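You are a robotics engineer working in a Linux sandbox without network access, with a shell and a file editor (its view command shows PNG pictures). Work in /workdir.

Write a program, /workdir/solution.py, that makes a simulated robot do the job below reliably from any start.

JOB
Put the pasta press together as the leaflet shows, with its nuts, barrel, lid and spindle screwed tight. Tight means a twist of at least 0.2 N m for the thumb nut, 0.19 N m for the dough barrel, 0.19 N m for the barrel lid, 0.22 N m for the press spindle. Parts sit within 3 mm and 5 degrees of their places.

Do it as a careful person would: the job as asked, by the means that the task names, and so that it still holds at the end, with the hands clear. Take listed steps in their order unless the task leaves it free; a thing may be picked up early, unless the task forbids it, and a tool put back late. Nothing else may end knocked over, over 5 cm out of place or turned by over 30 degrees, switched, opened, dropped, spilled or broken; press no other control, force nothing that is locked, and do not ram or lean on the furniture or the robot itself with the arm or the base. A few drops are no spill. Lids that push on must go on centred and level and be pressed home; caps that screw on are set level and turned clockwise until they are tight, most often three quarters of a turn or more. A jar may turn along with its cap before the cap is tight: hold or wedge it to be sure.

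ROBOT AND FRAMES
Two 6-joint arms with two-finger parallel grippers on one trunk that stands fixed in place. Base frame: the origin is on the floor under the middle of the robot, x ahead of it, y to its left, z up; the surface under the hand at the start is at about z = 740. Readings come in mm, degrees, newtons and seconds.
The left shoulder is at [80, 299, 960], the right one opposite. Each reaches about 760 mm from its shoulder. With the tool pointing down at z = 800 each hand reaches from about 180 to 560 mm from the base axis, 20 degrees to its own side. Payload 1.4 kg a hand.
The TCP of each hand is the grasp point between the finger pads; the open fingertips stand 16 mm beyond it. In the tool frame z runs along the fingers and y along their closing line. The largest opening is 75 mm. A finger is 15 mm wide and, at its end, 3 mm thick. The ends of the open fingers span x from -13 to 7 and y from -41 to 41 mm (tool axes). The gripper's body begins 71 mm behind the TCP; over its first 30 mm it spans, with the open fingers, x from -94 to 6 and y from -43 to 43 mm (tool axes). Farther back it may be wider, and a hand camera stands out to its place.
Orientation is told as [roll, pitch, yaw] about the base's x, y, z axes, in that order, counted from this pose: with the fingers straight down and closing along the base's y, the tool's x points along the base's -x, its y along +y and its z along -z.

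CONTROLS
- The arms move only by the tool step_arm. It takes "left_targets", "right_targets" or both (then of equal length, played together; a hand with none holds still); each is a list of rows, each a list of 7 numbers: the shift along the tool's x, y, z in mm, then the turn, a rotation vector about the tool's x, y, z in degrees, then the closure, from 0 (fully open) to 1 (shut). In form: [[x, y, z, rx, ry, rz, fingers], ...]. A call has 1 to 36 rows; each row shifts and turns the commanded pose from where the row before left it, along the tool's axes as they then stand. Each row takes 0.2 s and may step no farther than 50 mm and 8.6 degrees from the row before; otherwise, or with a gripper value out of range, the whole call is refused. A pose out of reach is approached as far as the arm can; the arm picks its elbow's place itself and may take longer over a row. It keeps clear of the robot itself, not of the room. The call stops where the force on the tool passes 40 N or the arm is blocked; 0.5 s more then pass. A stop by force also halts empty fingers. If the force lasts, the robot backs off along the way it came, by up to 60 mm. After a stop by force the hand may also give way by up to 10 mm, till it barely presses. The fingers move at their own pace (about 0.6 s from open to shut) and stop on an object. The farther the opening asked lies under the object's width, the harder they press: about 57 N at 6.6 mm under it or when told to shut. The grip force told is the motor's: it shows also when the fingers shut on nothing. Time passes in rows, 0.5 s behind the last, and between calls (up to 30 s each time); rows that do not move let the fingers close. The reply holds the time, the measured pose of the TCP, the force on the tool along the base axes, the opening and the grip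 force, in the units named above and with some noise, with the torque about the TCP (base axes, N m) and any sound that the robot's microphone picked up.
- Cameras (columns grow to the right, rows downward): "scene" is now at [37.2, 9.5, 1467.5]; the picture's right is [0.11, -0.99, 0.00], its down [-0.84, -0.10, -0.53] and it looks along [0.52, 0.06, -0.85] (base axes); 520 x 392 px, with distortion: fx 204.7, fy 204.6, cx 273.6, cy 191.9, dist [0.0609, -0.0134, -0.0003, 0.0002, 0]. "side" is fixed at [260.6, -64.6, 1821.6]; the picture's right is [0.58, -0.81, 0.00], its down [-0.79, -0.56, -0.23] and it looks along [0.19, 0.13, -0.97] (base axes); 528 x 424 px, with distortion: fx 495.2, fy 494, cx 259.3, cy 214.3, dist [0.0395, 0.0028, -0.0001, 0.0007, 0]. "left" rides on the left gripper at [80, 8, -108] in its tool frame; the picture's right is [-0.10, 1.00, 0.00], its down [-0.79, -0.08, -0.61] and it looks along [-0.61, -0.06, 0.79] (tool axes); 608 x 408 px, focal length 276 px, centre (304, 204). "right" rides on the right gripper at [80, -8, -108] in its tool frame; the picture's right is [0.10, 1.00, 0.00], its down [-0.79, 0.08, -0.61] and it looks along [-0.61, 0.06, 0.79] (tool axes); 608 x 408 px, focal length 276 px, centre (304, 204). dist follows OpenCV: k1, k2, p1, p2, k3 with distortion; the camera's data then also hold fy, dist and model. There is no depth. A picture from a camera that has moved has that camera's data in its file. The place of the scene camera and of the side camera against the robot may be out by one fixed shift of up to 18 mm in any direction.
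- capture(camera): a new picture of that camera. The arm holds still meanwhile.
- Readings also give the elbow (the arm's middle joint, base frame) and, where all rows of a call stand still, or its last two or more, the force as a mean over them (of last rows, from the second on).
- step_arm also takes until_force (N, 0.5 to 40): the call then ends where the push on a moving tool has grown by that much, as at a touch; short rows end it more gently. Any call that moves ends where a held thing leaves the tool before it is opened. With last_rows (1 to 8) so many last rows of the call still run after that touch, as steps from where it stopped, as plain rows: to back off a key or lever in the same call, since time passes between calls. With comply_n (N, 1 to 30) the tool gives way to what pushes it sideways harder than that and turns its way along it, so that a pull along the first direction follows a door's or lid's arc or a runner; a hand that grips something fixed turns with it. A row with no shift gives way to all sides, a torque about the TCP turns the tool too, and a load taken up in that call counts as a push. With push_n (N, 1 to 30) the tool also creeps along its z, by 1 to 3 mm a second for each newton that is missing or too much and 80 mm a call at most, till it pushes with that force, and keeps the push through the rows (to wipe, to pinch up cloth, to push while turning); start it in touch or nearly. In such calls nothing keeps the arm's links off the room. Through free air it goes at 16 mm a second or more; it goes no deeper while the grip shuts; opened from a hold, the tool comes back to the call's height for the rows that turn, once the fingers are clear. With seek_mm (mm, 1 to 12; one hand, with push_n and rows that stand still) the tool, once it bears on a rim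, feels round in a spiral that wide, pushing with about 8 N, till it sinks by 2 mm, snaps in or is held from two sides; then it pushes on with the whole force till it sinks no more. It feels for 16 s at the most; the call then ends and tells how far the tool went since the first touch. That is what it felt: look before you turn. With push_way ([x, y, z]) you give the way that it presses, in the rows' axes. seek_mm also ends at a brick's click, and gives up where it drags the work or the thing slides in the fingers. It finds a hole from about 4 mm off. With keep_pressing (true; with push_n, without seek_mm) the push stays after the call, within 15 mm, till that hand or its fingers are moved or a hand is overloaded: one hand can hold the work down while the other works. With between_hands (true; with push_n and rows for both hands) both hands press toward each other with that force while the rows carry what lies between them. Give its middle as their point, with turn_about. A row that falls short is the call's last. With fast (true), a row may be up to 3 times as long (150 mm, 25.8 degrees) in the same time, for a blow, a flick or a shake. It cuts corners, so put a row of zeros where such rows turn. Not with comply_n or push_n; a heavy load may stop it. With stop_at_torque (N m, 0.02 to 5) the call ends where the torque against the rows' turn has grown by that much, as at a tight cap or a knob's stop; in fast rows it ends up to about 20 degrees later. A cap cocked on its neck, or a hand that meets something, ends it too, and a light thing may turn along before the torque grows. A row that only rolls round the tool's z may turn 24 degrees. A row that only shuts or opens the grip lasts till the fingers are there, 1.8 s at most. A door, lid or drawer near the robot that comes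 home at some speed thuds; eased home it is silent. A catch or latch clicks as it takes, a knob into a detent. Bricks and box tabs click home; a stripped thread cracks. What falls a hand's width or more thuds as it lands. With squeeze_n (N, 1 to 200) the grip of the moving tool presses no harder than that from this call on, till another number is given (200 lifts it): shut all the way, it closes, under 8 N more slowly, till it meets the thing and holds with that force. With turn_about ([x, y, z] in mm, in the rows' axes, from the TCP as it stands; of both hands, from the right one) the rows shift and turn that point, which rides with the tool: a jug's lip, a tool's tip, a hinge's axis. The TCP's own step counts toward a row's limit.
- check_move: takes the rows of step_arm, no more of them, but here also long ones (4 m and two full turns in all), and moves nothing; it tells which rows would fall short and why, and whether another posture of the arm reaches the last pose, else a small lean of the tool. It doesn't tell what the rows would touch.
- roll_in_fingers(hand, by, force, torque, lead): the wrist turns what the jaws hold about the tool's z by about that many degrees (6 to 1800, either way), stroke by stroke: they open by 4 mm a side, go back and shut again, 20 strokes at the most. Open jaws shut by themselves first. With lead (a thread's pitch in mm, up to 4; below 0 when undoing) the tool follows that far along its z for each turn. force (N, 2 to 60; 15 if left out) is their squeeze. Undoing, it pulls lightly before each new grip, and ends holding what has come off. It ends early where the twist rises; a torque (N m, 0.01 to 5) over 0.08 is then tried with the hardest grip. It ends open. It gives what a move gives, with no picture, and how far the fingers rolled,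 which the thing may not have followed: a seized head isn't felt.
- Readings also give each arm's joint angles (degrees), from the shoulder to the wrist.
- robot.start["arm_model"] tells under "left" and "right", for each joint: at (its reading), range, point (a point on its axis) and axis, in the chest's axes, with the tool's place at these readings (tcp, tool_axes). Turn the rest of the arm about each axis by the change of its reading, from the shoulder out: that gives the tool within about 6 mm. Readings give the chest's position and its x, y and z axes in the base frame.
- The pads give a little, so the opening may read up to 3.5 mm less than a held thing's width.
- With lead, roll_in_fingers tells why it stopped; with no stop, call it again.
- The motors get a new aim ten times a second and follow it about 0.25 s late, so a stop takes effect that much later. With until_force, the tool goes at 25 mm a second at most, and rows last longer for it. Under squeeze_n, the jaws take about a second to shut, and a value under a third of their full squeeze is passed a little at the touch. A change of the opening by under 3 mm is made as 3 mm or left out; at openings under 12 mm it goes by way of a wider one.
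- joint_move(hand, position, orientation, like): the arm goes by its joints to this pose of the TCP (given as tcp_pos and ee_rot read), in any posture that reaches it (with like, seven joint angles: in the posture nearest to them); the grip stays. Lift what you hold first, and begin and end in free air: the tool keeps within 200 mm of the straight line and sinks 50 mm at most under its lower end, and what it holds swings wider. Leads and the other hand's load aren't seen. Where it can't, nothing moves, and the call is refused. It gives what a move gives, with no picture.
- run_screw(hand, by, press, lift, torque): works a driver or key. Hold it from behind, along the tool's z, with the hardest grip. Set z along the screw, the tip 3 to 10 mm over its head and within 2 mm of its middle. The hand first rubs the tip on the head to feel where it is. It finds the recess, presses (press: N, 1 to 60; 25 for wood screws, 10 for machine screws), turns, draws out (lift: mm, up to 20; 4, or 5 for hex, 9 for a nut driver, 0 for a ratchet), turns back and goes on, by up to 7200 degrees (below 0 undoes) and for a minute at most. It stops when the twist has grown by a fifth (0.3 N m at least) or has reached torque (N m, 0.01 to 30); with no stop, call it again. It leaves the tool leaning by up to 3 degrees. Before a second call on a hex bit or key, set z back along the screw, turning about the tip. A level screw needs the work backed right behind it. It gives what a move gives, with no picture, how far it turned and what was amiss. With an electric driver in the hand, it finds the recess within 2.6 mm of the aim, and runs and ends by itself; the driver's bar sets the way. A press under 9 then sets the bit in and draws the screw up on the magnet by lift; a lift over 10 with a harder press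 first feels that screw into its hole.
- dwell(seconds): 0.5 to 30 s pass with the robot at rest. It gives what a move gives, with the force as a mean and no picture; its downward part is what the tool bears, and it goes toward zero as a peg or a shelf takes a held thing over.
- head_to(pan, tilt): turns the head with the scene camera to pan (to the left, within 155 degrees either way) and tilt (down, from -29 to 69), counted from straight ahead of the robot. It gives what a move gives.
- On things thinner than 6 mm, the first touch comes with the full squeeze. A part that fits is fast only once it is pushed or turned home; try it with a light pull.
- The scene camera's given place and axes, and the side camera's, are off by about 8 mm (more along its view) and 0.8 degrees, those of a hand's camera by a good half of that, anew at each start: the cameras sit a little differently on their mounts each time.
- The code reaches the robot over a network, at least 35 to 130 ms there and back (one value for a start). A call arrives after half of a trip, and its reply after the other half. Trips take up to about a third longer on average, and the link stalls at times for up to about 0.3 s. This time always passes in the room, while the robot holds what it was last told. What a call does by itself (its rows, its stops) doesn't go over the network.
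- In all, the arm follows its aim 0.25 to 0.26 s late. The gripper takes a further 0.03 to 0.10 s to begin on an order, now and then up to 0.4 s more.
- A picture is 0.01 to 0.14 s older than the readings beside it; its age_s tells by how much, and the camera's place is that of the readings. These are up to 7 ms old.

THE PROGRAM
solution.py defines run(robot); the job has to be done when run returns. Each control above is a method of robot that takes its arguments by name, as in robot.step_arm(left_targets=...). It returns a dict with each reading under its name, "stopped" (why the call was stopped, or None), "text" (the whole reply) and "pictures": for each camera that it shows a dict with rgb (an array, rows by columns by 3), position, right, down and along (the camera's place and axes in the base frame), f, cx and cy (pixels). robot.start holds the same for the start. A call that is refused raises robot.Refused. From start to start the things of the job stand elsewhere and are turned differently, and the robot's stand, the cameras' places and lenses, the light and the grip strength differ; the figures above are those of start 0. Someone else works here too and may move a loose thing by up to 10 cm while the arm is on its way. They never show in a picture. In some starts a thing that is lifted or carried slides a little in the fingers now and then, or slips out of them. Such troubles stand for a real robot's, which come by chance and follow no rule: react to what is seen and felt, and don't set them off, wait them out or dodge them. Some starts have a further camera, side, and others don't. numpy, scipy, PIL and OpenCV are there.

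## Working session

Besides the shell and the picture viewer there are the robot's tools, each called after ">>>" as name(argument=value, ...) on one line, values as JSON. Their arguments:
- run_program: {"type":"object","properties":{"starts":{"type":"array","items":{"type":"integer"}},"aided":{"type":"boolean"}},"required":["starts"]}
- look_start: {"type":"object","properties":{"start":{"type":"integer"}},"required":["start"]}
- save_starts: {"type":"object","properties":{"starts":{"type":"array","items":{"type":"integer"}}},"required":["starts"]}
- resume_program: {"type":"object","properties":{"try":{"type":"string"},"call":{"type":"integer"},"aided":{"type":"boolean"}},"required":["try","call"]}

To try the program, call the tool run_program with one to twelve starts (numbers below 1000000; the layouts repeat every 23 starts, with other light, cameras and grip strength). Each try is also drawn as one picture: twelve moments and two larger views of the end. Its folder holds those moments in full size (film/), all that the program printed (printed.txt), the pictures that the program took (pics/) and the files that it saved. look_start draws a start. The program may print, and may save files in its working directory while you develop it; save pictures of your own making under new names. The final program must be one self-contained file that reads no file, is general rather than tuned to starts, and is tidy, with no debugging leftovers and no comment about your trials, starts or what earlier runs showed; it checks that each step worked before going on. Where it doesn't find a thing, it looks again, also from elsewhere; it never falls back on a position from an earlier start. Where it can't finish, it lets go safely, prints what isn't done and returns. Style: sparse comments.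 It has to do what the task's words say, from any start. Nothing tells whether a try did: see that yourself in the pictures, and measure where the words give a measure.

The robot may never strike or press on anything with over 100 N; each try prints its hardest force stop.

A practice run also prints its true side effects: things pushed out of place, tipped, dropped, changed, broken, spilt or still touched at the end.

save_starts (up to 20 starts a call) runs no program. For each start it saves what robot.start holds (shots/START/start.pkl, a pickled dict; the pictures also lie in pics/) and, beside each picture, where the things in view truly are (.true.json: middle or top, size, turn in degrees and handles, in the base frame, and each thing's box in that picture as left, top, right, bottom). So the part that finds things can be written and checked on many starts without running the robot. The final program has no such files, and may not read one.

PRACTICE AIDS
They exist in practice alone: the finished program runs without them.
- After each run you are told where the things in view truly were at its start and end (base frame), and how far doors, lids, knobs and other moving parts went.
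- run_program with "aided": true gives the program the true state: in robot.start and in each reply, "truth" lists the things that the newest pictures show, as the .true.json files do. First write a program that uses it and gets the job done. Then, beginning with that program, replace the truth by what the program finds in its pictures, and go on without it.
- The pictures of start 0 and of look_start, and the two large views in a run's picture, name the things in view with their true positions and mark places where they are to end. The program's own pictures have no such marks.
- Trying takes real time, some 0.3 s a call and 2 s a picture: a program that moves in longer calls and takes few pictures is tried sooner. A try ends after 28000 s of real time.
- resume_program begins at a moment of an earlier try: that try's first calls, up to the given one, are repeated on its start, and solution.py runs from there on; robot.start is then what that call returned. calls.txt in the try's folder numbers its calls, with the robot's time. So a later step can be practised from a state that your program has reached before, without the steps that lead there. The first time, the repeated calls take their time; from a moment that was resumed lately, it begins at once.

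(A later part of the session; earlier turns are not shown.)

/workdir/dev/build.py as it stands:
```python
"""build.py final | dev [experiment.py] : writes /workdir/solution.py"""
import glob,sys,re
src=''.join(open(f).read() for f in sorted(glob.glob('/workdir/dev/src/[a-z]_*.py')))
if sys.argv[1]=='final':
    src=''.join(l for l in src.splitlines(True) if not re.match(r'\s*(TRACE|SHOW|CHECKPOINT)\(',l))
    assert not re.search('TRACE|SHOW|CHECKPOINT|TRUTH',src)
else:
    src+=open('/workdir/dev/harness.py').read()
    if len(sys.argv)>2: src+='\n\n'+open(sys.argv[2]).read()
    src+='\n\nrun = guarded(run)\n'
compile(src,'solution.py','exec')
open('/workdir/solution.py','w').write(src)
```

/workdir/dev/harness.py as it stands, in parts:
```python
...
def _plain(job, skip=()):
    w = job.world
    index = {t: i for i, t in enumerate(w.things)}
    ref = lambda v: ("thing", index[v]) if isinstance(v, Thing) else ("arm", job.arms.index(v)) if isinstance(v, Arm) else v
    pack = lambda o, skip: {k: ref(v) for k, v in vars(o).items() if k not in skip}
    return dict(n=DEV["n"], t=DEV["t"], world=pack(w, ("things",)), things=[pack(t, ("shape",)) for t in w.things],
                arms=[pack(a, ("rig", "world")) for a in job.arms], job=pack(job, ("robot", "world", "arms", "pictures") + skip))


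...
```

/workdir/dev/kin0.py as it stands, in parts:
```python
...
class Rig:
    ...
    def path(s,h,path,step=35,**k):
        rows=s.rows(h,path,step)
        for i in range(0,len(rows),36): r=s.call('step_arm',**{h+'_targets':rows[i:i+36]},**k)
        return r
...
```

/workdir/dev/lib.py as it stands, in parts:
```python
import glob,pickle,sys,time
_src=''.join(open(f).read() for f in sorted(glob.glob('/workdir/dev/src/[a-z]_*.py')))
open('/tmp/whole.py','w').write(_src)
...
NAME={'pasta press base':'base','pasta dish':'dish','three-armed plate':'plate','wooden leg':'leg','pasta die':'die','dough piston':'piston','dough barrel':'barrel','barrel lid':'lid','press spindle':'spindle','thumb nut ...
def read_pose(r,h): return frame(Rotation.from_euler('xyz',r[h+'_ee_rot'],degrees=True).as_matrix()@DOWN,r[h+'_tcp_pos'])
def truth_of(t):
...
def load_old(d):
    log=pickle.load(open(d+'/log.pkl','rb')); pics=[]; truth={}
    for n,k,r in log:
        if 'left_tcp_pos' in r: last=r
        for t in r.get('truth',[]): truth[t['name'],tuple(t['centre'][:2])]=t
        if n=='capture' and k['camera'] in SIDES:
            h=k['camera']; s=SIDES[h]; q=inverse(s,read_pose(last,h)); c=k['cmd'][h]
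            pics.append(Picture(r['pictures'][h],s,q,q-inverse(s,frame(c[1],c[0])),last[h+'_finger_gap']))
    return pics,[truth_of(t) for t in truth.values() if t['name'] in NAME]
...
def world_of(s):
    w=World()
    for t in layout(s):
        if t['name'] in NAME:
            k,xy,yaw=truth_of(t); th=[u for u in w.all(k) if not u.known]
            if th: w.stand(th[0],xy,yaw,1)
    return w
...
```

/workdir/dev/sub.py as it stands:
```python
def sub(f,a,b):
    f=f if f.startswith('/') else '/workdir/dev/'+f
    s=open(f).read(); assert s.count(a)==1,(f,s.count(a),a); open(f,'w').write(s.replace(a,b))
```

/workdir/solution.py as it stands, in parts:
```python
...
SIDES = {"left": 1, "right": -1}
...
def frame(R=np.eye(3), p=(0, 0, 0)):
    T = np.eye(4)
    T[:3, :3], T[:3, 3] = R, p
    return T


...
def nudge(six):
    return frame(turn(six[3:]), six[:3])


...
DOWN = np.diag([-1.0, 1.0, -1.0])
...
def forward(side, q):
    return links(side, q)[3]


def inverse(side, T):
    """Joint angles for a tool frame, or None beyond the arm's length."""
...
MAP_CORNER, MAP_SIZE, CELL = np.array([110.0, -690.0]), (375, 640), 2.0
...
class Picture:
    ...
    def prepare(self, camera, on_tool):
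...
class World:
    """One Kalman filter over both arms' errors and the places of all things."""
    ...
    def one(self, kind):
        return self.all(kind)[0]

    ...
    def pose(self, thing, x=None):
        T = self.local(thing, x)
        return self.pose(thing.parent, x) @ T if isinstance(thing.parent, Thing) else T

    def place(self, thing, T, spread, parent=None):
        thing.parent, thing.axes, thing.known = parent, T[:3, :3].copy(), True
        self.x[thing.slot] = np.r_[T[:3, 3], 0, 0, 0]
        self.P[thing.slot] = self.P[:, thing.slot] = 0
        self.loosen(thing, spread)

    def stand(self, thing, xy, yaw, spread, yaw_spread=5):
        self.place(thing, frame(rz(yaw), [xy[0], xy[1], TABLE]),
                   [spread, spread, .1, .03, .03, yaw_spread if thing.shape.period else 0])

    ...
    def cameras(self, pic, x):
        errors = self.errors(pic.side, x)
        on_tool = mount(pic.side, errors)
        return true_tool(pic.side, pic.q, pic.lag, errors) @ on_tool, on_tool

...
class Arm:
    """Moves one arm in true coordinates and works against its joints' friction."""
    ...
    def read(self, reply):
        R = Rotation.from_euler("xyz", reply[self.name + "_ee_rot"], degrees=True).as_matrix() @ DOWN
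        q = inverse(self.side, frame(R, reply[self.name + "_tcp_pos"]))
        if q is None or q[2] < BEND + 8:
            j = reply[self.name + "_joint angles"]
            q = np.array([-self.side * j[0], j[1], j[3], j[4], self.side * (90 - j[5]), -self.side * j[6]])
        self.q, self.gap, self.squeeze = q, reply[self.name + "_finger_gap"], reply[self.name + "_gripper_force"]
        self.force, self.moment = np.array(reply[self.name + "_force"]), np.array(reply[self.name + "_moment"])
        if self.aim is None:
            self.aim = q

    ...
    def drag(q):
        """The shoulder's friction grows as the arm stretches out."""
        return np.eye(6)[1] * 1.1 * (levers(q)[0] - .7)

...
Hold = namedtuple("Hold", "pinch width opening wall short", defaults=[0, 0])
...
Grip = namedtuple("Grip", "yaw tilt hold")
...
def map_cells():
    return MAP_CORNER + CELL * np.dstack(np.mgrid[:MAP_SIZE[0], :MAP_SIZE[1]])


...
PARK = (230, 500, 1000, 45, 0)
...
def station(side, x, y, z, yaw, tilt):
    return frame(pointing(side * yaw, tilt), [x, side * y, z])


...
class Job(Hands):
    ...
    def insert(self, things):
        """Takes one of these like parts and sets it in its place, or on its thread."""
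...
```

>>> run_program(starts=[0,2,3,5,7,8,10,12,15,19,21,22], aided=true)

```text
start 0: the program ran to its end; ended at 120 s after 55 calls; force stops 0; side effects: none; picture: runs/033_start0/film.png
truly, at the start (base frame, mm): pasta press base middle [519.0, 35.0, 787.0], turned 95.0 degrees; pasta dish middle [489.0, 215.0, 753.0], turned -42.0 degrees; three-armed plate middle [621.0, -182.0, 749.0], turned -90.0 degrees; wooden leg middle [403.0, -51.0, 770.0], turned -82.0 degrees; wooden leg middle [661.0, 99.0, 770.0], turned 109.0 degrees; wooden leg middle [477.0, -94.0, 770.0], turned -2.0 degrees; pasta die middle [377.0, 368.0, 749.0], turned 38.0 degrees; dough piston middle [640.0, 167.0, 761.0], turned -167.0 degrees; dough barrel middle [324.0, 207.0, 778.0], turned -172.0 degrees; barrel lid middle [516.0, 426.0, 751.0], turned -76.0 degrees; press spindle middle [410.0, -117.0, 767.0], turned -87.0 degrees; thumb nut middle [321.0, -63.0, 747.0], turned 126.0 degrees; thumb nut middle [273.0, -3.0, 747.0], turned -128.0 degrees; thumb nut middle [414.0, -239.0, 747.0], turned -38.0 degrees; spindle holder middle [525.0, -315.0, 755.0], turned -90.0 degrees; small reamer cone middle [565.0, -495.0, 760.0], turned -90.0 degrees
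truly, at the end (base frame, mm): pasta press base middle [519.0, 35.0, 787.0], turned 95.0 degrees; pasta dish middle [489.0, 215.0, 753.0], turned -42.0 degrees; three-armed plate middle [621.0, -182.0, 749.0], turned -90.0 degrees; wooden leg middle [403.0, -51.0, 770.0], turned -82.0 degrees; wooden leg middle [661.0, 99.0, 770.0], turned 109.0 degrees; wooden leg middle [477.0, -94.0, 770.0], turned -2.0 degrees; pasta die middle [377.0, 368.0, 749.0], turned 38.0 degrees; dough piston middle [640.0, 167.0, 761.0], turned -167.0 degrees; dough barrel middle [324.0, 207.0, 778.0], turned -172.0 degrees; barrel lid middle [516.0, 426.0, 751.0], turned -76.0 degrees; press spindle middle [410.0, -117.0, 767.0], turned -87.0 degrees; thumb nut middle [321.0, -63.0, 747.0], turned 126.0 degrees; thumb nut middle [273.0, -3.0, 747.0], turned -128.0 degrees; thumb nut middle [414.0, -239.0, 747.0], turned -38.0 degrees; fine juice sieve middle [500.0, -635.0, 753.0], turned -90.0 degrees; small reamer cone middle [565.0, -495.0, 760.0], turned -90.0 degrees
Not done: dish, leg, leg, leg, plate, nut, nut, nut, die, barrel, piston, lid, spindle
CRASH ^^^^^^^^^^^^^^^^^^^^^^^^^^^^^^^^^^^^^^^^^^^^^^^^^
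_pickle.PicklingError: Can't pickle <class '<run_path>.Grip'>: import of module '<run_path>' failed

start 2: the program ran to its end; ended at 118 s after 53 calls; force stops 0; side effects: none; picture: runs/033_start2/film.png
truly, at the start (base frame, mm): pasta press base middle [528.0, -167.0, 787.0], turned 11.0 degrees; pasta dish middle [308.0, 30.0, 753.0], turned 72.0 degrees; three-armed plate middle [294.0, -202.0, 749.0], turned 95.0 degrees; wooden leg middle [548.0, -369.0, 770.0], turned -125.0 degrees; wooden leg middle [471.0, -338.0, 770.0], turned 147.0 degrees; wooden leg middle [350.0, -333.0, 770.0], turned -47.0 degrees; pasta die middle [386.0, 243.0, 749.0], turned -108.0 degrees; dough piston middle [419.0, 159.0, 761.0], turned 94.0 degrees; dough barrel middle [645.0, 119.0, 778.0], turned -67.0 degrees; barrel lid middle [323.0, 151.0, 751.0], turned 152.0 degrees; press spindle middle [613.0, -572.0, 767.0], turned 149.0 degrees; thumb nut middle [618.0, -321.0, 747.0], turned 115.0 degrees; thumb nut middle [484.0, -408.0, 747.0], turned -177.0 degrees; thumb nut middle [681.0, -299.0, 747.0], turned 46.0 degrees; spindle holder middle [525.0, -465.0, 755.0], turned -90.0 degrees; small reamer cone middle [565.0, -645.0, 760.0], turned -90.0 degrees
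truly, at the end (base frame, mm): pasta press base middle [528.0, -167.0, 787.0], turned 11.0 degrees; pasta dish middle [308.0, 30.0, 753.0], turned 72.0 degrees; three-armed plate middle [294.0, -202.0, 749.0], turned 95.0 degrees; wooden leg middle [548.0, -369.0, 770.0], turned -125.0 degrees; wooden leg middle [471.0, -338.0, 770.0], turned 147.0 degrees; wooden leg middle [350.0, -333.0, 770.0], turned -47.0 degrees; pasta die middle [386.0, 243.0, 749.0], turned -108.0 degrees; dough piston middle [419.0, 159.0, 761.0], turned 94.0 degrees; dough barrel middle [645.0, 119.0, 778.0], turned -67.0 degrees; barrel lid middle [323.0, 151.0, 751.0], turned 152.0 degrees; press spindle middle [613.0, -572.0, 767.0], turned 149.0 degrees; thumb nut middle [618.0, -321.0, 747.0], turned 115.0 degrees; thumb nut middle [484.0, -408.0, 747.0], turned -177.0 degrees; thumb nut middle [681.0, -299.0, 747.0], turned 46.0 degrees; spindle holder middle [525.0, -465.0, 755.0], turned -90.0 degrees; small reamer cone middle [565.0, -645.0, 760.0], turned -90.0 degrees
Not done: dish, leg, leg, leg, plate, nut, nut, nut, die, barrel, piston, lid, spindle
CRASH ^^^^^^^^^^^^^^^^^^^^^^^^^^^^^^^^^^^^^^^^^^^^^^^^^
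_pickle.PicklingError: Can't pickle <class '<run_path>.Grip'>: import of module '<run_path>' failed

start 3: the program ran to its end; ended at 123 s after 56 calls; force stops 0; side effects: none; picture: runs/033_start3/film.png
truly, at the start (base frame, mm): pasta press base middle [638.0, -174.0, 787.0], turned 175.0 degrees; pasta dish middle [377.0, -145.0, 753.0], turned 109.0 degrees; three-armed plate middle [693.0, -384.0, 749.0], turned -97.0 degrees; wooden leg middle [486.0, -146.0, 770.0], turned 9.0 degrees; wooden leg middle [524.0, -600.0, 770.0], turned 126.0 degrees; wooden leg middle [512.0, -291.0, 770.0], turned 137.0 degrees; pasta die middle [511.0, 127.0, 749.0], turned -72.0 degrees; dough piston middle [534.0, -14.0, 761.0], turned -88.0 degrees; dough barrel middle [445.0, 38.0, 778.0], turned -27.0 degrees; barrel lid middle [598.0, 85.0, 751.0], turned 168.0 degrees; press spindle middle [341.0, -405.0, 767.0], turned 49.0 degrees; thumb nut middle [529.0, -351.0, 747.0], turned -166.0 degrees; thumb nut middle [477.0, -203.0, 747.0], turned 161.0 degrees; thumb nut middle [502.0, -479.0, 747.0], turned 25.0 degrees; spindle holder middle [575.0, -515.0, 755.0], turned -90.0 degrees
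truly, at the end (base frame, mm): pasta press base middle [638.0, -174.0, 787.0], turned 175.0 degrees; pasta dish middle [377.0, -145.0, 753.0], turned 109.0 degrees; three-armed plate middle [693.0, -384.0, 749.0], turned -97.0 degrees; wooden leg middle [486.0, -146.0, 770.0], turned 9.0 degrees; wooden leg middle [524.0, -600.0, 770.0], turned 126.0 degrees; wooden leg middle [512.0, -291.0, 770.0], turned 137.0 degrees; pasta die middle [511.0, 127.0, 749.0], turned -72.0 degrees; dough piston middle [534.0, -14.0, 761.0], turned -88.0 degrees; dough barrel middle [445.0, 38.0, 778.0], turned -27.0 degrees; barrel lid middle [598.0, 85.0, 751.0], turned 168.0 degrees; press spindle middle [341.0, -405.0, 767.0], turned 49.0 degrees; thumb nut middle [529.0, -351.0, 747.0], turned -166.0 degrees; thumb nut middle [477.0, -203.0, 747.0], turned 161.0 degrees; thumb nut middle [502.0, -479.0, 747.0], turned 25.0 degrees; spindle holder middle [575.0, -515.0, 755.0], turned -90.0 degrees
Not done: dish, leg, leg, leg, plate, nut, nut, nut, die, barrel, piston, lid, spindle
CRASH ^^^^^^^^^^^^^^^^^^^^^^^^^^^^^^^^^^^^^^^^^^^^^^^^^
_pickle.PicklingError: Can't pickle <class '<run_path>.Grip'>: import of module '<run_path>' failed

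start 5: the program ran to its end; ended at 125 s after 55 calls; force stops 0; side effects: none; picture: runs/033_start5/film.png
truly, at the start (base frame, mm): pasta press base middle [520.0, -18.0, 787.0], turned -89.0 degrees; pasta dish middle [522.0, 347.0, 753.0], turned 10.0 degrees; three-armed plate middle [646.0, -216.0, 749.0], turned -86.0 degrees; wooden leg middle [345.0, -135.0, 770.0], turned -58.0 degrees; wooden leg middle [495.0, -211.0, 770.0], turned -118.0 degrees; wooden leg middle [537.0, -143.0, 770.0], turned -24.0 degrees; pasta die middle [408.0, 126.0, 749.0], turned 35.0 degrees; dough piston middle [658.0, 56.0, 761.0], turned 170.0 degrees; dough barrel middle [528.0, 226.0, 778.0], turned -5.0 degrees; barrel lid middle [661.0, 302.0, 751.0], turned 166.0 degrees; press spindle middle [388.0, -368.0, 767.0], turned 114.0 degrees; thumb nut middle [421.0, -464.0, 747.0], turned -34.0 degrees; thumb nut middle [380.0, -206.0, 747.0], turned -32.0 degrees; thumb nut middle [439.0, -169.0, 747.0], turned 22.0 degrees; spindle holder middle [525.0, -365.0, 755.0], turned -90.0 degrees; small reamer cone middle [565.0, -545.0, 760.0], turned -90.0 degrees
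truly, at the end (base frame, mm): pasta press base middle [520.0, -18.0, 787.0], turned -89.0 degrees; pasta dish middle [522.0, 347.0, 753.0], turned 10.0 degrees; three-armed plate middle [646.0, -216.0, 749.0], turned -86.0 degrees; wooden leg middle [345.0, -135.0, 770.0], turned -58.0 degrees; wooden leg middle [495.0, -211.0, 770.0], turned -118.0 degrees; wooden leg middle [537.0, -143.0, 770.0], turned -24.0 degrees; pasta die middle [408.0, 126.0, 749.0], turned 35.0 degrees; dough piston middle [658.0, 56.0, 761.0], turned 170.0 degrees; dough barrel middle [528.0, 226.0, 778.0], turned -5.0 degrees; barrel lid middle [661.0, 302.0, 751.0], turned 166.0 degrees; press spindle middle [388.0, -368.0, 767.0], turned 114.0 degrees; thumb nut middle [421.0, -464.0, 747.0], turned -34.0 degrees; thumb nut middle [380.0, -206.0, 747.0], turned -32.0 degrees; thumb nut middle [439.0, -169.0, 747.0], turned 22.0 degrees; spindle holder middle [525.0, -365.0, 755.0], turned -90.0 degrees; fine juice sieve middle [500.0, -685.0, 753.0], turned -90.0 degrees
Not done: dish, leg, leg, leg, plate, nut, nut, nut, die, barrel, piston, lid, spindle
CRASH ^^^^^^^^^^^^^^^^^^^^^^^^^^^^^^^^^^^^^^^^^^^^^^^^^
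_pickle.PicklingError: Can't pickle <class '<run_path>.Grip'>: import of module '<run_path>' failed

start 7: the program ran to its end; ended at 121 s after 55 calls; force stops 0; side effects: none; picture: runs/033_start7/film.png
truly, at the start (base frame, mm): pasta press base middle [520.0, 70.0, 787.0], turned -90.0 degrees; pasta dish middle [353.0, 65.0, 753.0], turned -85.0 degrees; three-armed plate middle [552.0, -142.0, 749.0], turned -87.0 degrees; wooden leg middle [647.0, -34.0, 770.0], turned 94.0 degrees; wooden leg middle [470.0, -342.0, 770.0], turned -16.0 degrees; wooden leg middle [698.0, -205.0, 770.0], turned 152.0 degrees; pasta die middle [350.0, 269.0, 749.0], turned -176.0 degrees; dough piston middle [444.0, 203.0, 761.0], turned 62.0 degrees; dough barrel middle [633.0, 249.0, 778.0], turned 140.0 degrees; barrel lid middle [566.0, 353.0, 751.0], turned -148.0 degrees; press spindle middle [271.0, -105.0, 767.0], turned 128.0 degrees; thumb nut middle [380.0, -108.0, 747.0], turned 176.0 degrees; thumb nut middle [292.0, -280.0, 747.0], turned -134.0 degrees; thumb nut middle [678.0, -276.0, 747.0], turned -42.0 degrees; fine juice sieve middle [500.0, -585.0, 753.0], turned -90.0 degrees; small reamer cone middle [565.0, -445.0, 760.0], turned -90.0 degrees
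truly, at the end (base frame, mm): pasta press base middle [520.0, 70.0, 787.0], turned -90.0 degrees; pasta dish middle [353.0, 65.0, 753.0], turned -85.0 degrees; three-armed plate middle [552.0, -142.0, 749.0], turned -87.0 degrees; wooden leg middle [647.0, -34.0, 770.0], turned 94.0 degrees; wooden leg middle [470.0, -342.0, 770.0], turned -16.0 degrees; wooden leg middle [698.0, -205.0, 770.0], turned 152.0 degrees; pasta die middle [350.0, 269.0, 749.0], turned -176.0 degrees; dough piston middle [444.0, 203.0, 761.0], turned 62.0 degrees; dough barrel middle [633.0, 249.0, 778.0], turned 140.0 degrees; barrel lid middle [566.0, 353.0, 751.0], turned -148.0 degrees; press spindle middle [271.0, -105.0, 767.0], turned 128.0 degrees; thumb nut middle [380.0, -108.0, 747.0], turned 176.0 degrees; thumb nut middle [292.0, -280.0, 747.0], turned -134.0 degrees; thumb nut middle [678.0, -276.0, 747.0], turned -42.0 degrees; fine juice sieve middle [500.0, -585.0, 753.0], turned -90.0 degrees; small reamer cone middle [565.0, -445.0, 760.0], turned -90.0 degrees
Not done: dish, leg, leg, leg, plate, nut, nut, nut, die, barrel, piston, lid, spindle
CRASH ^^^^^^^^^^^^^^^^^^^^^^^^^^^^^^^^^^^^^^^^^^^^^^^^^
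_pickle.PicklingError: Can't pickle <class '<run_path>.Grip'>: import of module '<run_path>' failed

start 8: the program ran to its end; ended at 116 s after 53 calls; force stops 0; side effects: none; picture: runs/033_start8/film.png
truly, at the start (base frame, mm): pasta press base middle [524.0, 17.0, 787.0], turned -97.0 degrees; pasta dish middle [563.0, 195.0, 753.0], turned -77.0 degrees; three-armed plate middle [669.0, -167.0, 749.0], turned -91.0 degrees; wooden leg middle [532.0, -178.0, 770.0], turned -55.0 degrees; wooden leg middle [353.0, -47.0, 770.0], turned -172.0 degrees; wooden leg middle [305.0, -102.0, 770.0], turned 97.0 degrees; pasta die middle [709.0, 197.0, 749.0], turned 11.0 degrees; dough piston middle [411.0, 196.0, 761.0], turned -15.0 degrees; dough barrel middle [697.0, 91.0, 778.0], turned 22.0 degrees; barrel lid middle [569.0, 321.0, 751.0], turned -44.0 degrees; press spindle middle [793.0, -281.0, 767.0], turned -89.0 degrees; thumb nut middle [534.0, -115.0, 747.0], turned 156.0 degrees; thumb nut middle [492.0, -284.0, 747.0], turned -57.0 degrees; thumb nut middle [387.0, -322.0, 747.0], turned -81.0 degrees; spindle holder middle [575.0, -315.0, 755.0], turned -90.0 degrees; fine juice sieve middle [550.0, -635.0, 753.0], turned -90.0 degrees
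truly, at the end (base frame, mm): pasta press base middle [524.0, 17.0, 787.0], turned -97.0 degrees; pasta dish middle [563.0, 195.0, 753.0], turned -77.0 degrees; three-armed plate middle [669.0, -167.0, 749.0], turned -91.0 degrees; wooden leg middle [532.0, -178.0, 770.0], turned -55.0 degrees; wooden leg middle [353.0, -47.0, 770.0], turned -172.0 degrees; wooden leg middle [305.0, -102.0, 770.0], turned 97.0 degrees; pasta die middle [709.0, 197.0, 749.0], turned 11.0 degrees; dough piston middle [411.0, 196.0, 761.0], turned -15.0 degrees; dough barrel middle [697.0, 91.0, 778.0], turned 22.0 degrees; barrel lid middle [569.0, 321.0, 751.0], turned -44.0 degrees; press spindle middle [793.0, -281.0, 767.0], turned -89.0 degrees; thumb nut middle [534.0, -115.0, 747.0], turned 156.0 degrees; thumb nut middle [492.0, -284.0, 747.0], turned -57.0 degrees; thumb nut middle [387.0, -322.0, 747.0], turned -81.0 degrees; fine juice sieve middle [550.0, -635.0, 753.0], turned -90.0 degrees
Not done: dish, leg, leg, leg, plate, nut, nut, nut, die, barrel, piston, lid, spindle
CRASH ^^^^^^^^^^^^^^^^^^^^^^^^^^^^^^^^^^^^^^^^^^^^^^^^^
_pickle.PicklingError: Can't pickle <class '<run_path>.Grip'>: import of module '<run_path>' failed

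start 10: the program ran to its end; ended at 121 s after 55 calls; force stops 0; side effects: none; picture: runs/033_start10/film.png
truly, at the start (base frame, mm): pasta press base middle [597.0, 64.0, 787.0], turned 95.0 degrees; pasta dish middle [311.0, 190.0, 753.0], turned -89.0 degrees; three-armed plate middle [647.0, -162.0, 749.0], turned -104.0 degrees; wooden leg middle [447.0, -228.0, 770.0], turned 176.0 degrees; wooden leg middle [715.0, 76.0, 770.0], turned -17.0 degrees; wooden leg middle [462.0, 89.0, 770.0], turned -61.0 degrees; pasta die middle [523.0, 190.0, 749.0], turned -179.0 degrees; dough piston middle [473.0, 268.0, 761.0], turned 129.0 degrees; dough barrel middle [529.0, 409.0, 778.0], turned -106.0 degrees; barrel lid middle [673.0, 295.0, 751.0], turned -128.0 degrees; press spindle middle [721.0, -325.0, 767.0], turned -56.0 degrees; thumb nut middle [546.0, -391.0, 747.0], turned -2.0 degrees; thumb nut middle [468.0, -69.0, 747.0], turned -14.0 degrees; thumb nut middle [524.0, -176.0, 747.0], turned 98.0 degrees; spindle holder middle [575.0, -315.0, 755.0], turned -90.0 degrees; fine juice sieve middle [550.0, -635.0, 753.0], turned -90.0 degrees
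truly, at the end (base frame, mm): pasta press base middle [597.0, 64.0, 787.0], turned 95.0 degrees; pasta dish middle [311.0, 190.0, 753.0], turned -89.0 degrees; three-armed plate middle [647.0, -162.0, 749.0], turned -104.0 degrees; wooden leg middle [447.0, -228.0, 770.0], turned 176.0 degrees; wooden leg middle [715.0, 76.0, 770.0], turned -17.0 degrees; wooden leg middle [462.0, 89.0, 770.0], turned -61.0 degrees; pasta die middle [523.0, 190.0, 749.0], turned -179.0 degrees; dough piston middle [473.0, 268.0, 761.0], turned 129.0 degrees; dough barrel middle [529.0, 409.0, 778.0], turned -106.0 degrees; barrel lid middle [673.0, 295.0, 751.0], turned -128.0 degrees; press spindle middle [721.0, -325.0, 767.0], turned -56.0 degrees; thumb nut middle [546.0, -391.0, 747.0], turned -2.0 degrees; thumb nut middle [468.0, -69.0, 747.0], turned -14.0 degrees; thumb nut middle [524.0, -176.0, 747.0], turned 98.0 degrees; fine juice sieve middle [550.0, -635.0, 753.0], turned -90.0 degrees
Not done: dish, leg, leg, leg, plate, nut, nut, nut, die, barrel, piston, lid, spindle
CRASH ^^^^^^^^^^^^^^^^^^^^^^^^^^^^^^^^^^^^^^^^^^^^^^^^^
_pickle.PicklingError: Can't pickle <class '<run_path>.Grip'>: import of module '<run_path>' failed

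start 12: the program ran to its end; ended at 116 s after 55 calls; force stops 0; side effects: none; picture: runs/033_start12/film.png
truly, at the start (base frame, mm): pasta press base middle [407.0, 25.0, 787.0], turned 178.0 degrees; pasta dish middle [540.0, 246.0, 753.0], turned 117.0 degrees; three-armed plate middle [568.0, -215.0, 749.0], turned -159.0 degrees; wooden leg middle [442.0, -464.0, 770.0], turned -123.0 degrees; wooden leg middle [661.0, 90.0, 770.0], turned -102.0 degrees; wooden leg middle [637.0, -78.0, 770.0], turned -91.0 degrees; pasta die middle [476.0, 363.0, 749.0], turned -56.0 degrees; dough piston middle [581.0, 52.0, 761.0], turned 100.0 degrees; dough barrel middle [407.0, 208.0, 778.0], turned -10.0 degrees; barrel lid middle [674.0, 223.0, 751.0], turned 41.0 degrees; press spindle middle [415.0, -373.0, 767.0], turned -170.0 degrees; thumb nut middle [449.0, -223.0, 747.0], turned -92.0 degrees; thumb nut middle [441.0, -289.0, 747.0], turned -128.0 degrees; thumb nut middle [608.0, -354.0, 747.0], turned 142.0 degrees; spindle holder middle [525.0, -365.0, 755.0], turned -90.0 degrees; small reamer cone middle [565.0, -545.0, 760.0], turned -90.0 degrees
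truly, at the end (base frame, mm): pasta press base middle [407.0, 25.0, 787.0], turned 178.0 degrees; pasta dish middle [540.0, 246.0, 753.0], turned 117.0 degrees; three-armed plate middle [568.0, -215.0, 749.0], turned -159.0 degrees; wooden leg middle [442.0, -464.0, 770.0], turned -123.0 degrees; wooden leg middle [661.0, 90.0, 770.0], turned -102.0 degrees; wooden leg middle [637.0, -78.0, 770.0], turned -91.0 degrees; pasta die middle [476.0, 363.0, 749.0], turned -56.0 degrees; dough piston middle [581.0, 52.0, 761.0], turned 100.0 degrees; dough barrel middle [407.0, 208.0, 778.0], turned -10.0 degrees; barrel lid middle [674.0, 223.0, 751.0], turned 41.0 degrees; press spindle middle [415.0, -373.0, 767.0], turned -170.0 degrees; thumb nut middle [449.0, -223.0, 747.0], turned -92.0 degrees; thumb nut middle [441.0, -289.0, 747.0], turned -128.0 degrees; thumb nut middle [608.0, -354.0, 747.0], turned 142.0 degrees; spindle holder middle [525.0, -365.0, 755.0], turned -90.0 degrees; fine juice sieve middle [500.0, -685.0, 753.0], turned -90.0 degrees
Not done: dish, leg, leg, leg, plate, nut, nut, nut, die, barrel, piston, lid, spindle
CRASH ^^^^^^^^^^^^^^^^^^^^^^^^^^^^^^^^^^^^^^^^^^^^^^^^^
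_pickle.PicklingError: Can't pickle <class '<run_path>.Grip'>: import of module '<run_path>' failed

start 15: the program ran to its end; ended at 122 s after 55 calls; force stops 0; side effects: none; picture: runs/033_start15/film.png
truly, at the start (base frame, mm): pasta press base middle [570.0, -80.0, 787.0], turned -90.0 degrees; pasta dish middle [461.0, 258.0, 753.0], turned -94.0 degrees; three-armed plate middle [680.0, -257.0, 749.0], turned -99.0 degrees; wooden leg middle [482.0, -216.0, 770.0], turned -81.0 degrees; wooden leg middle [705.0, 40.0, 770.0], turned -11.0 degrees; wooden leg middle [438.0, -338.0, 770.0], turned 24.0 degrees; pasta die middle [418.0, 98.0, 749.0], turned -140.0 degrees; dough piston middle [428.0, -35.0, 761.0], turned 108.0 degrees; dough barrel middle [612.0, 83.0, 778.0], turned -9.0 degrees; barrel lid middle [712.0, 176.0, 751.0], turned 105.0 degrees; press spindle middle [507.0, -286.0, 767.0], turned 59.0 degrees; thumb nut middle [540.0, 72.0, 747.0], turned -125.0 degrees; thumb nut middle [401.0, -107.0, 747.0], turned 17.0 degrees; thumb nut middle [326.0, -49.0, 747.0], turned 148.0 degrees
truly, at the end (base frame, mm): pasta press base middle [570.0, -80.0, 787.0], turned -90.0 degrees; pasta dish middle [461.0, 258.0, 753.0], turned -94.0 degrees; three-armed plate middle [680.0, -257.0, 749.0], turned -99.0 degrees; wooden leg middle [482.0, -216.0, 770.0], turned -81.0 degrees; wooden leg middle [705.0, 40.0, 770.0], turned -11.0 degrees; wooden leg middle [438.0, -338.0, 770.0], turned 24.0 degrees; pasta die middle [418.0, 98.0, 749.0], turned -140.0 degrees; dough piston middle [428.0, -35.0, 761.0], turned 108.0 degrees; dough barrel middle [612.0, 83.0, 778.0], turned -9.0 degrees; barrel lid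 middle [712.0, 176.0, 751.0], turned 105.0 degrees; press spindle middle [507.0, -286.0, 767.0], turned 59.0 degrees; thumb nut middle [540.0, 72.0, 747.0], turned -125.0 degrees; thumb nut middle [401.0, -107.0, 747.0], turned 17.0 degrees; thumb nut middle [326.0, -49.0, 747.0], turned 148.0 degrees; spindle holder middle [575.0, -415.0, 755.0], turned -90.0 degrees
Not done: dish, leg, leg, leg, plate, nut, nut, nut, die, barrel, piston, lid, spindle
CRASH ^^^^^^^^^^^^^^^^^^^^^^^^^^^^^^^^^^^^^^^^^^^^^^^^^
_pickle.PicklingError: Can't pickle <class '<run_path>.Grip'>: import of module '<run_path>' failed

start 19: the program ran to its end; ended at 119 s after 53 calls; force stops 0; side effects: none; picture: runs/033_start19/film.png
truly, at the start (base frame, mm): pasta press base middle [507.0, -34.0, 787.0], turned 84.0 degrees; pasta dish middle [593.0, 144.0, 753.0], turned -93.0 degrees; three-armed plate middle [570.0, -281.0, 749.0], turned -110.0 degrees; wooden leg middle [389.0, -347.0, 770.0], turned -156.0 degrees; wooden leg middle [552.0, -515.0, 770.0], turned -94.0 degrees; wooden leg middle [649.0, 42.0, 770.0], turned -17.0 degrees; pasta die middle [349.0, -94.0, 749.0], turned 7.0 degrees; dough piston middle [310.0, 16.0, 761.0], turned -126.0 degrees; dough barrel middle [487.0, 212.0, 778.0], turned 7.0 degrees; barrel lid middle [433.0, 327.0, 751.0], turned -47.0 degrees; press spindle middle [335.0, -369.0, 767.0], turned 84.0 degrees; thumb nut middle [352.0, -187.0, 747.0], turned 2.0 degrees; thumb nut middle [449.0, -356.0, 747.0], turned -79.0 degrees; thumb nut middle [335.0, -443.0, 747.0], turned 172.0 degrees; spindle holder middle [525.0, -415.0, 755.0], turned -90.0 degrees
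truly, at the end (base frame, mm): pasta press base middle [507.0, -34.0, 787.0], turned 84.0 degrees; pasta dish middle [593.0, 144.0, 753.0], turned -93.0 degrees; three-armed plate middle [570.0, -281.0, 749.0], turned -110.0 degrees; wooden leg middle [389.0, -347.0, 770.0], turned -156.0 degrees; wooden leg middle [552.0, -515.0, 770.0], turned -94.0 degrees; wooden leg middle [649.0, 42.0, 770.0], turned -17.0 degrees; pasta die middle [349.0, -94.0, 749.0], turned 7.0 degrees; dough piston middle [310.0, 16.0, 761.0], turned -126.0 degrees; dough barrel middle [487.0, 212.0, 778.0], turned 7.0 degrees; barrel lid middle [433.0, 327.0, 751.0], turned -47.0 degrees; press spindle middle [335.0, -369.0, 767.0], turned 84.0 degrees; thumb nut middle [352.0, -187.0, 747.0], turned 2.0 degrees; thumb nut middle [449.0, -356.0, 747.0], turned -79.0 degrees; thumb nut middle [335.0, -443.0, 747.0], turned 172.0 degrees; spindle holder middle [525.0, -415.0, 755.0], turned -90.0 degrees; small reamer cone middle [565.0, -595.0, 760.0], turned -90.0 degrees
Not done: dish, leg, leg, leg, plate, nut, nut, nut, die, barrel, piston, lid, spindle
CRASH ^^^^^^^^^^^^^^^^^^^^^^^^^^^^^^^^^^^^^^^^^^^^^^^^^
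_pickle.PicklingError: Can't pickle <class '<run_path>.Grip'>: import of module '<run_path>' failed

start 21: the program ran to its end; ended at 114 s after 53 calls; force stops 0; side effects: none; picture: runs/033_start21/film.png
truly, at the start (base frame, mm): pasta press base middle [678.0, -1.0, 787.0], turned 91.0 degrees; pasta dish middle [363.0, -96.0, 753.0], turned 61.0 degrees; three-armed plate middle [645.0, -237.0, 749.0], turned 172.0 degrees; wooden leg middle [502.0, -291.0, 770.0], turned -52.0 degrees; wooden leg middle [541.0, 94.0, 770.0], turned 172.0 degrees; wooden leg middle [493.0, -410.0, 770.0], turned 35.0 degrees; pasta die middle [481.0, 124.0, 749.0], turned -117.0 degrees; dough piston middle [471.0, -29.0, 761.0], turned 176.0 degrees; dough barrel middle [405.0, 214.0, 778.0], turned 0.0 degrees; barrel lid middle [688.0, 242.0, 751.0], turned 26.0 degrees; press spindle middle [515.0, -174.0, 767.0], turned 173.0 degrees; thumb nut middle [614.0, 127.0, 747.0], turned -89.0 degrees; thumb nut middle [524.0, -225.0, 747.0], turned -57.0 degrees; thumb nut middle [709.0, -418.0, 747.0], turned 146.0 degrees; spindle holder middle [575.0, -365.0, 755.0], turned -90.0 degrees; small reamer cone middle [615.0, -545.0, 760.0], turned -90.0 degrees
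truly, at the end (base frame, mm): pasta press base middle [678.0, -1.0, 787.0], turned 91.0 degrees; pasta dish middle [363.0, -96.0, 753.0], turned 61.0 degrees; three-armed plate middle [645.0, -237.0, 749.0], turned 172.0 degrees; wooden leg middle [502.0, -291.0, 770.0], turned -52.0 degrees; wooden leg middle [541.0, 94.0, 770.0], turned 172.0 degrees; wooden leg middle [493.0, -410.0, 770.0], turned 35.0 degrees; pasta die middle [481.0, 124.0, 749.0], turned -117.0 degrees; dough piston middle [471.0, -29.0, 761.0], turned 176.0 degrees; dough barrel middle [405.0, 214.0, 778.0], turned 0.0 degrees; barrel lid middle [688.0, 242.0, 751.0], turned 26.0 degrees; press spindle middle [515.0, -174.0, 767.0], turned 173.0 degrees; thumb nut middle [614.0, 127.0, 747.0], turned -89.0 degrees; thumb nut middle [524.0, -225.0, 747.0], turned -57.0 degrees; thumb nut middle [709.0, -418.0, 747.0], turned 146.0 degrees; spindle holder middle [575.0, -365.0, 755.0], turned -90.0 degrees; fine juice sieve middle [550.0, -685.0, 753.0], turned -90.0 degrees
Not done: dish, leg, leg, leg, plate, nut, nut, nut, die, barrel, piston, lid, spindle
CRASH ^^^^^^^^^^^^^^^^^^^^^^^^^^^^^^^^^^^^^^^^^^^^^^^^^
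_pickle.PicklingError: Can't pickle <class '<run_path>.Grip'>: import of module '<run_path>' failed

start 22: the program ran to its end; ended at 121 s after 55 calls; force stops 0; side effects: none; picture: runs/033_start22/film.png
truly, at the start (base frame, mm): pasta press base middle [539.0, -76.0, 787.0], turned -92.0 degrees; pasta dish middle [316.0, -33.0, 753.0], turned -101.0 degrees; three-armed plate middle [637.0, -274.0, 749.0], turned -87.0 degrees; wooden leg middle [441.0, -238.0, 770.0], turned -36.0 degrees; wooden leg middle [668.0, -134.0, 770.0], turned -50.0 degrees; wooden leg middle [425.0, -287.0, 770.0], turned -123.0 degrees; pasta die middle [466.0, 201.0, 749.0], turned 49.0 degrees; dough piston middle [651.0, 231.0, 761.0], turned 140.0 degrees; dough barrel middle [605.0, 74.0, 778.0], turned -165.0 degrees; barrel lid middle [433.0, 80.0, 751.0], turned -4.0 degrees; press spindle middle [444.0, -363.0, 767.0], turned 134.0 degrees; thumb nut middle [679.0, 27.0, 747.0], turned 6.0 degrees; thumb nut middle [373.0, -198.0, 747.0], turned 27.0 degrees; thumb nut middle [292.0, -424.0, 747.0], turned 92.0 degrees; spindle holder middle [525.0, -415.0, 755.0], turned -90.0 degrees
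truly, at the end (base frame, mm): pasta press base middle [539.0, -76.0, 787.0], turned -92.0 degrees; pasta dish middle [327.0, -87.0, 753.0], turned -99.0 degrees; three-armed plate middle [637.0, -274.0, 749.0], turned -87.0 degrees; wooden leg middle [441.0, -238.0, 770.0], turned -36.0 degrees; wooden leg middle [668.0, -134.0, 770.0], turned -50.0 degrees; wooden leg middle [425.0, -287.0, 770.0], turned -123.0 degrees; pasta die middle [466.0, 201.0, 749.0], turned 49.0 degrees; dough piston middle [651.0, 231.0, 761.0], turned 140.0 degrees; dough barrel middle [605.0, 74.0, 778.0], turned -165.0 degrees; barrel lid middle [433.0, 80.0, 751.0], turned -4.0 degrees; press spindle middle [444.0, -363.0, 767.0], turned 134.0 degrees; thumb nut middle [679.0, 27.0, 747.0], turned 6.0 degrees; thumb nut middle [373.0, -198.0, 747.0], turned 27.0 degrees; thumb nut middle [292.0, -424.0, 747.0], turned 92.0 degrees; spindle holder middle [525.0, -415.0, 755.0], turned -90.0 degrees; small reamer cone middle [565.0, -595.0, 760.0], turned -90.0 degrees
Not done: dish, leg, leg, leg, plate, nut, nut, nut, die, barrel, piston, lid, spindle
CRASH ^^^^^^^^^^^^^^^^^^^^^^^^^^^^^^^^^^^^^^^^^^^^^^^^^
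_pickle.PicklingError: Can't pickle <class '<run_path>.Grip'>: import of module '<run_path>' failed
```

```bash
cd /workdir/dev; cat > e.py <<'EOF'
from sub import sub
sub('harness.py','''("arm", job.arms.index(v)) if isinstance(v, Arm) else v''','''("arm", job.arms.index(v)) if isinstance(v, Arm) else ("grip", (*v[:2], tuple(v[2]))) if isinstance(v, Grip) else v''')
for f,q in (('harness.py','    '),('lib.py','    ')):
    s=open(f).read()
    i=s.index('    un'+(' = ' if f=='harness.py' else '=')+'lambda'); j=s.index('\n',i)
    s=s[:i]+'''    def un(v):
        if not (isinstance(v, tuple) and len(v) == 2 and isinstance(v[0], str)):
            return v
        return Grip(*v[1][:2], Hold(*v[1][2])) if v[0] == "grip" else (w.things if v[0] == "thing" else job.arms)[v[1]]'''+s[j:]
    open(f,'w').write(s)
EOF
python e.py; cat > fake.py <<'EOF'
"""fake.py layout [fault rate] : runs /workdir/solution.py (any build) on an ideal robot with stubbed sight"""
import runpy,os,sys,shutil,random
sys.path.insert(0,'/workdir/dev'); import lib, numpy as np, cv2
L=int(sys.argv[1]); RATE=float(sys.argv[2]) if len(sys.argv)>2 else 0; random.seed(L)
shutil.rmtree(f'/tmp/fake{L}',ignore_errors=True); os.makedirs(f'/tmp/fake{L}'); os.chdir(f'/tmp/fake{L}')
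M=runpy.run_path('/workdir/solution.py'); G=M['turn'].__globals__; globals().update({k:v for k,v in G.items() if not k.startswith('__')})
rgb=cv2.imread('/workdir/shots/0/pics/000_left.png')[:,:,::-1].copy(); JOB=[]
init=Job.__init__
def _init(self,r): JOB.append(self); init(self,r)
Job.__init__=_init
class Robot:
    class Refused(Exception): pass
    def __init__(s):
        s.cmd={h:station(v,*PARK) for h,v in SIDES.items()}; s.q={h:inverse(v,s.cmd[h]) for h,v in SIDES.items()}; s.gap=dict(left=75,right=75); s.t=0; s.tw=0; s.n=0; s.start=s.reply()
    def reply(s,stopped=None,**k):
        r=dict(time=s.t,stopped=stopped,text='',pictures={},**k)
        for h,v in SIDES.items():
            T=forward(v,s.q[h]); r[h+'_tcp_pos']=T[:3,3].tolist(); r[h+'_ee_rot']=Rotation.from_matrix(T[:3,:3]@DOWN).as_euler('xyz',degrees=True).tolist()
            q=s.q[h]; r[h+'_joint angles']=[-v*q[0],q[1],0,q[2],q[3],90-v*q[4],-v*q[5]]
            r.update({h+'_finger_gap':s.gap[h],h+'_gripper_force':0,h+'_force':[0,0,0],h+'_moment':[0,0,s.tw]})
        return r
    def go(s,h,pulse=False):
        q=inverse(SIDES[h],s.cmd[h])
        if q is None: return
        lag=(Arm.TRAIL+Arm.drag(q))*(1.25 if pulse else 1); d=q+[0,.3,.15,0,0,0]-s.q[h]; s.q[h]=s.q[h]+np.sign(d)*np.maximum(abs(d)-lag,0)*(.6 if pulse else 1)
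    def step_arm(s,left_targets=None,right_targets=None,fast=False,stop_at_torque=None,**o):
        h,rows=('left',left_targets) if left_targets else ('right',right_targets); assert 0<len(rows)<=36; arm=JOB[0].arms[h=='right']
        s.n+=bool(stop_at_torque)
        for i,r in enumerate(rows):
            assert norm(r[:3])<=50*(1+2*fast) and norm(r[3:6])<=8.6*(1+2*fast) and 0<=r[6]<=1,r
            s.cmd[h]=s.cmd[h]@nudge(np.array(r[:6])); s.go(h,sys._getframe(3+('TRACE' in G)*2).f_code.co_name=='pulse'); s.t+=.2
            s.gap[h]=75*(1-r[6]) if r[6]<1 else (arm.taken_by.hold.width-.5 if s.gap[h]>0 and random.random()>RATE/30 else 0)
            if r[6]<1: s.tw=0
            if stop_at_torque and s.n%5==0 and i>len(rows)/2: s.tw=1; return s.reply('torque')
        s.t+=.5; return s.reply()
    def joint_move(s,hand,position,orientation):
        s.cmd[hand]=frame(Rotation.from_euler('xyz',orientation,degrees=True).as_matrix()@DOWN,position); s.go(hand); return s.reply()
    def capture(s,camera): return dict(stopped=None,text='',pictures={camera:dict(rgb=rgb,f=276.,cx=304,cy=204)})
    def dwell(s,seconds): return s.reply()
def observe(w,pic):
    pic.prepare(*w.cameras(pic,w.x))
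    for t in w.things: t.match=.2 if t is JOB[0].busy and random.random()<RATE else .9
World.observe=observe
def calibrate(w,pics):
    src=lib.world_of(L)
    for pic in pics: w.observe(pic)
    for t,u in zip(w.things,src.things):
        if u.known: w.place(t,src.pose(u),np.zeros(6))
def free_table(w,pics):
    free=np.ones(MAP_SIZE,np.uint8); cells=map_cells(); free[cells[...,0]<165]=0; free[cells[...,0]>760]=0
    return CELL*cv2.distanceTransform(np.pad(free,1),cv2.DIST_L2,5)[1:-1,1:-1]
def locate(w,pics,*a,**k):
    for t in w.things:
        if not t.known and t.kind!='holder' and random.random()<.5:
            T=w.pose(t); w.stand(t,T[:2,3] if not t.parent else (400,250),0,1)
def verdict(w,scenes,shape,xy,yaw,slack): return -norm(xy-w.pose(w.one('base'))[:2,3]),xy,yaw
G.update(calibrate=calibrate,free_table=free_table,locate=locate,verdict=verdict)
r=Robot(); M['run'](r); print('sim time',round(r.t))
EOF
python build.py dev; (time python fake.py 12) 2>&1 | tail -8 & python fake.py 5 .02 2>&1 | tail -22; wait
```

```text
The pasta press is put together.
sim time 786

real	0m23.786s
user	0m21.714s
sys	0m0.251s
Setback: the base is not where it was
Setback: the leg slipped out
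The pasta press is put together.
sim time 848
```

```bash
cd /workdir/dev; python fake.py 2 .1 2>&1 | tail -22 | cut -c1-150 > /tmp/f1.txt & python fake.py 8 .07 2>&1 | tail -22 | cut -c1-150; wait; cat /tmp/f1.txt
```

```text
Setback: the leg is not where it was
Setback: the dish is not where it was
Setback: the dish is not where it was
Setback: the leg is not where it was
Setback: a leg was not found
Setback: the leg slipped out
Setback: the fingers missed the nut
Setback: the nut slipped out
Setback: the barrel is not where it was
Setback: the barrel is not where it was
Setback: the fingers missed the lid
Setback: the lid is not where it was
Setback: the fingers missed the lid
Setback: the fingers missed the lid
Setback: the spindle is not where it was
The pasta press is put together.
sim time 1442
Setback: the dish is not where it was
Setback: the plate is not where it was
Setback: the base is not where it was
Setback: the base is not where it was
Setback: the base is not where it was
Setback: the dish is not where it was
Setback: a dish was not found
Setback: a dish was not found
Setback: the nut is not where it was
Setback: the nut is not where it was
Setback: the nut slipped out
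Setback: the die slipped out
Setback: the barrel is not where it was
Setback: the fingers missed the barrel
Setback: the barrel is not where it was
The pasta press is put together.
sim time 1402
```

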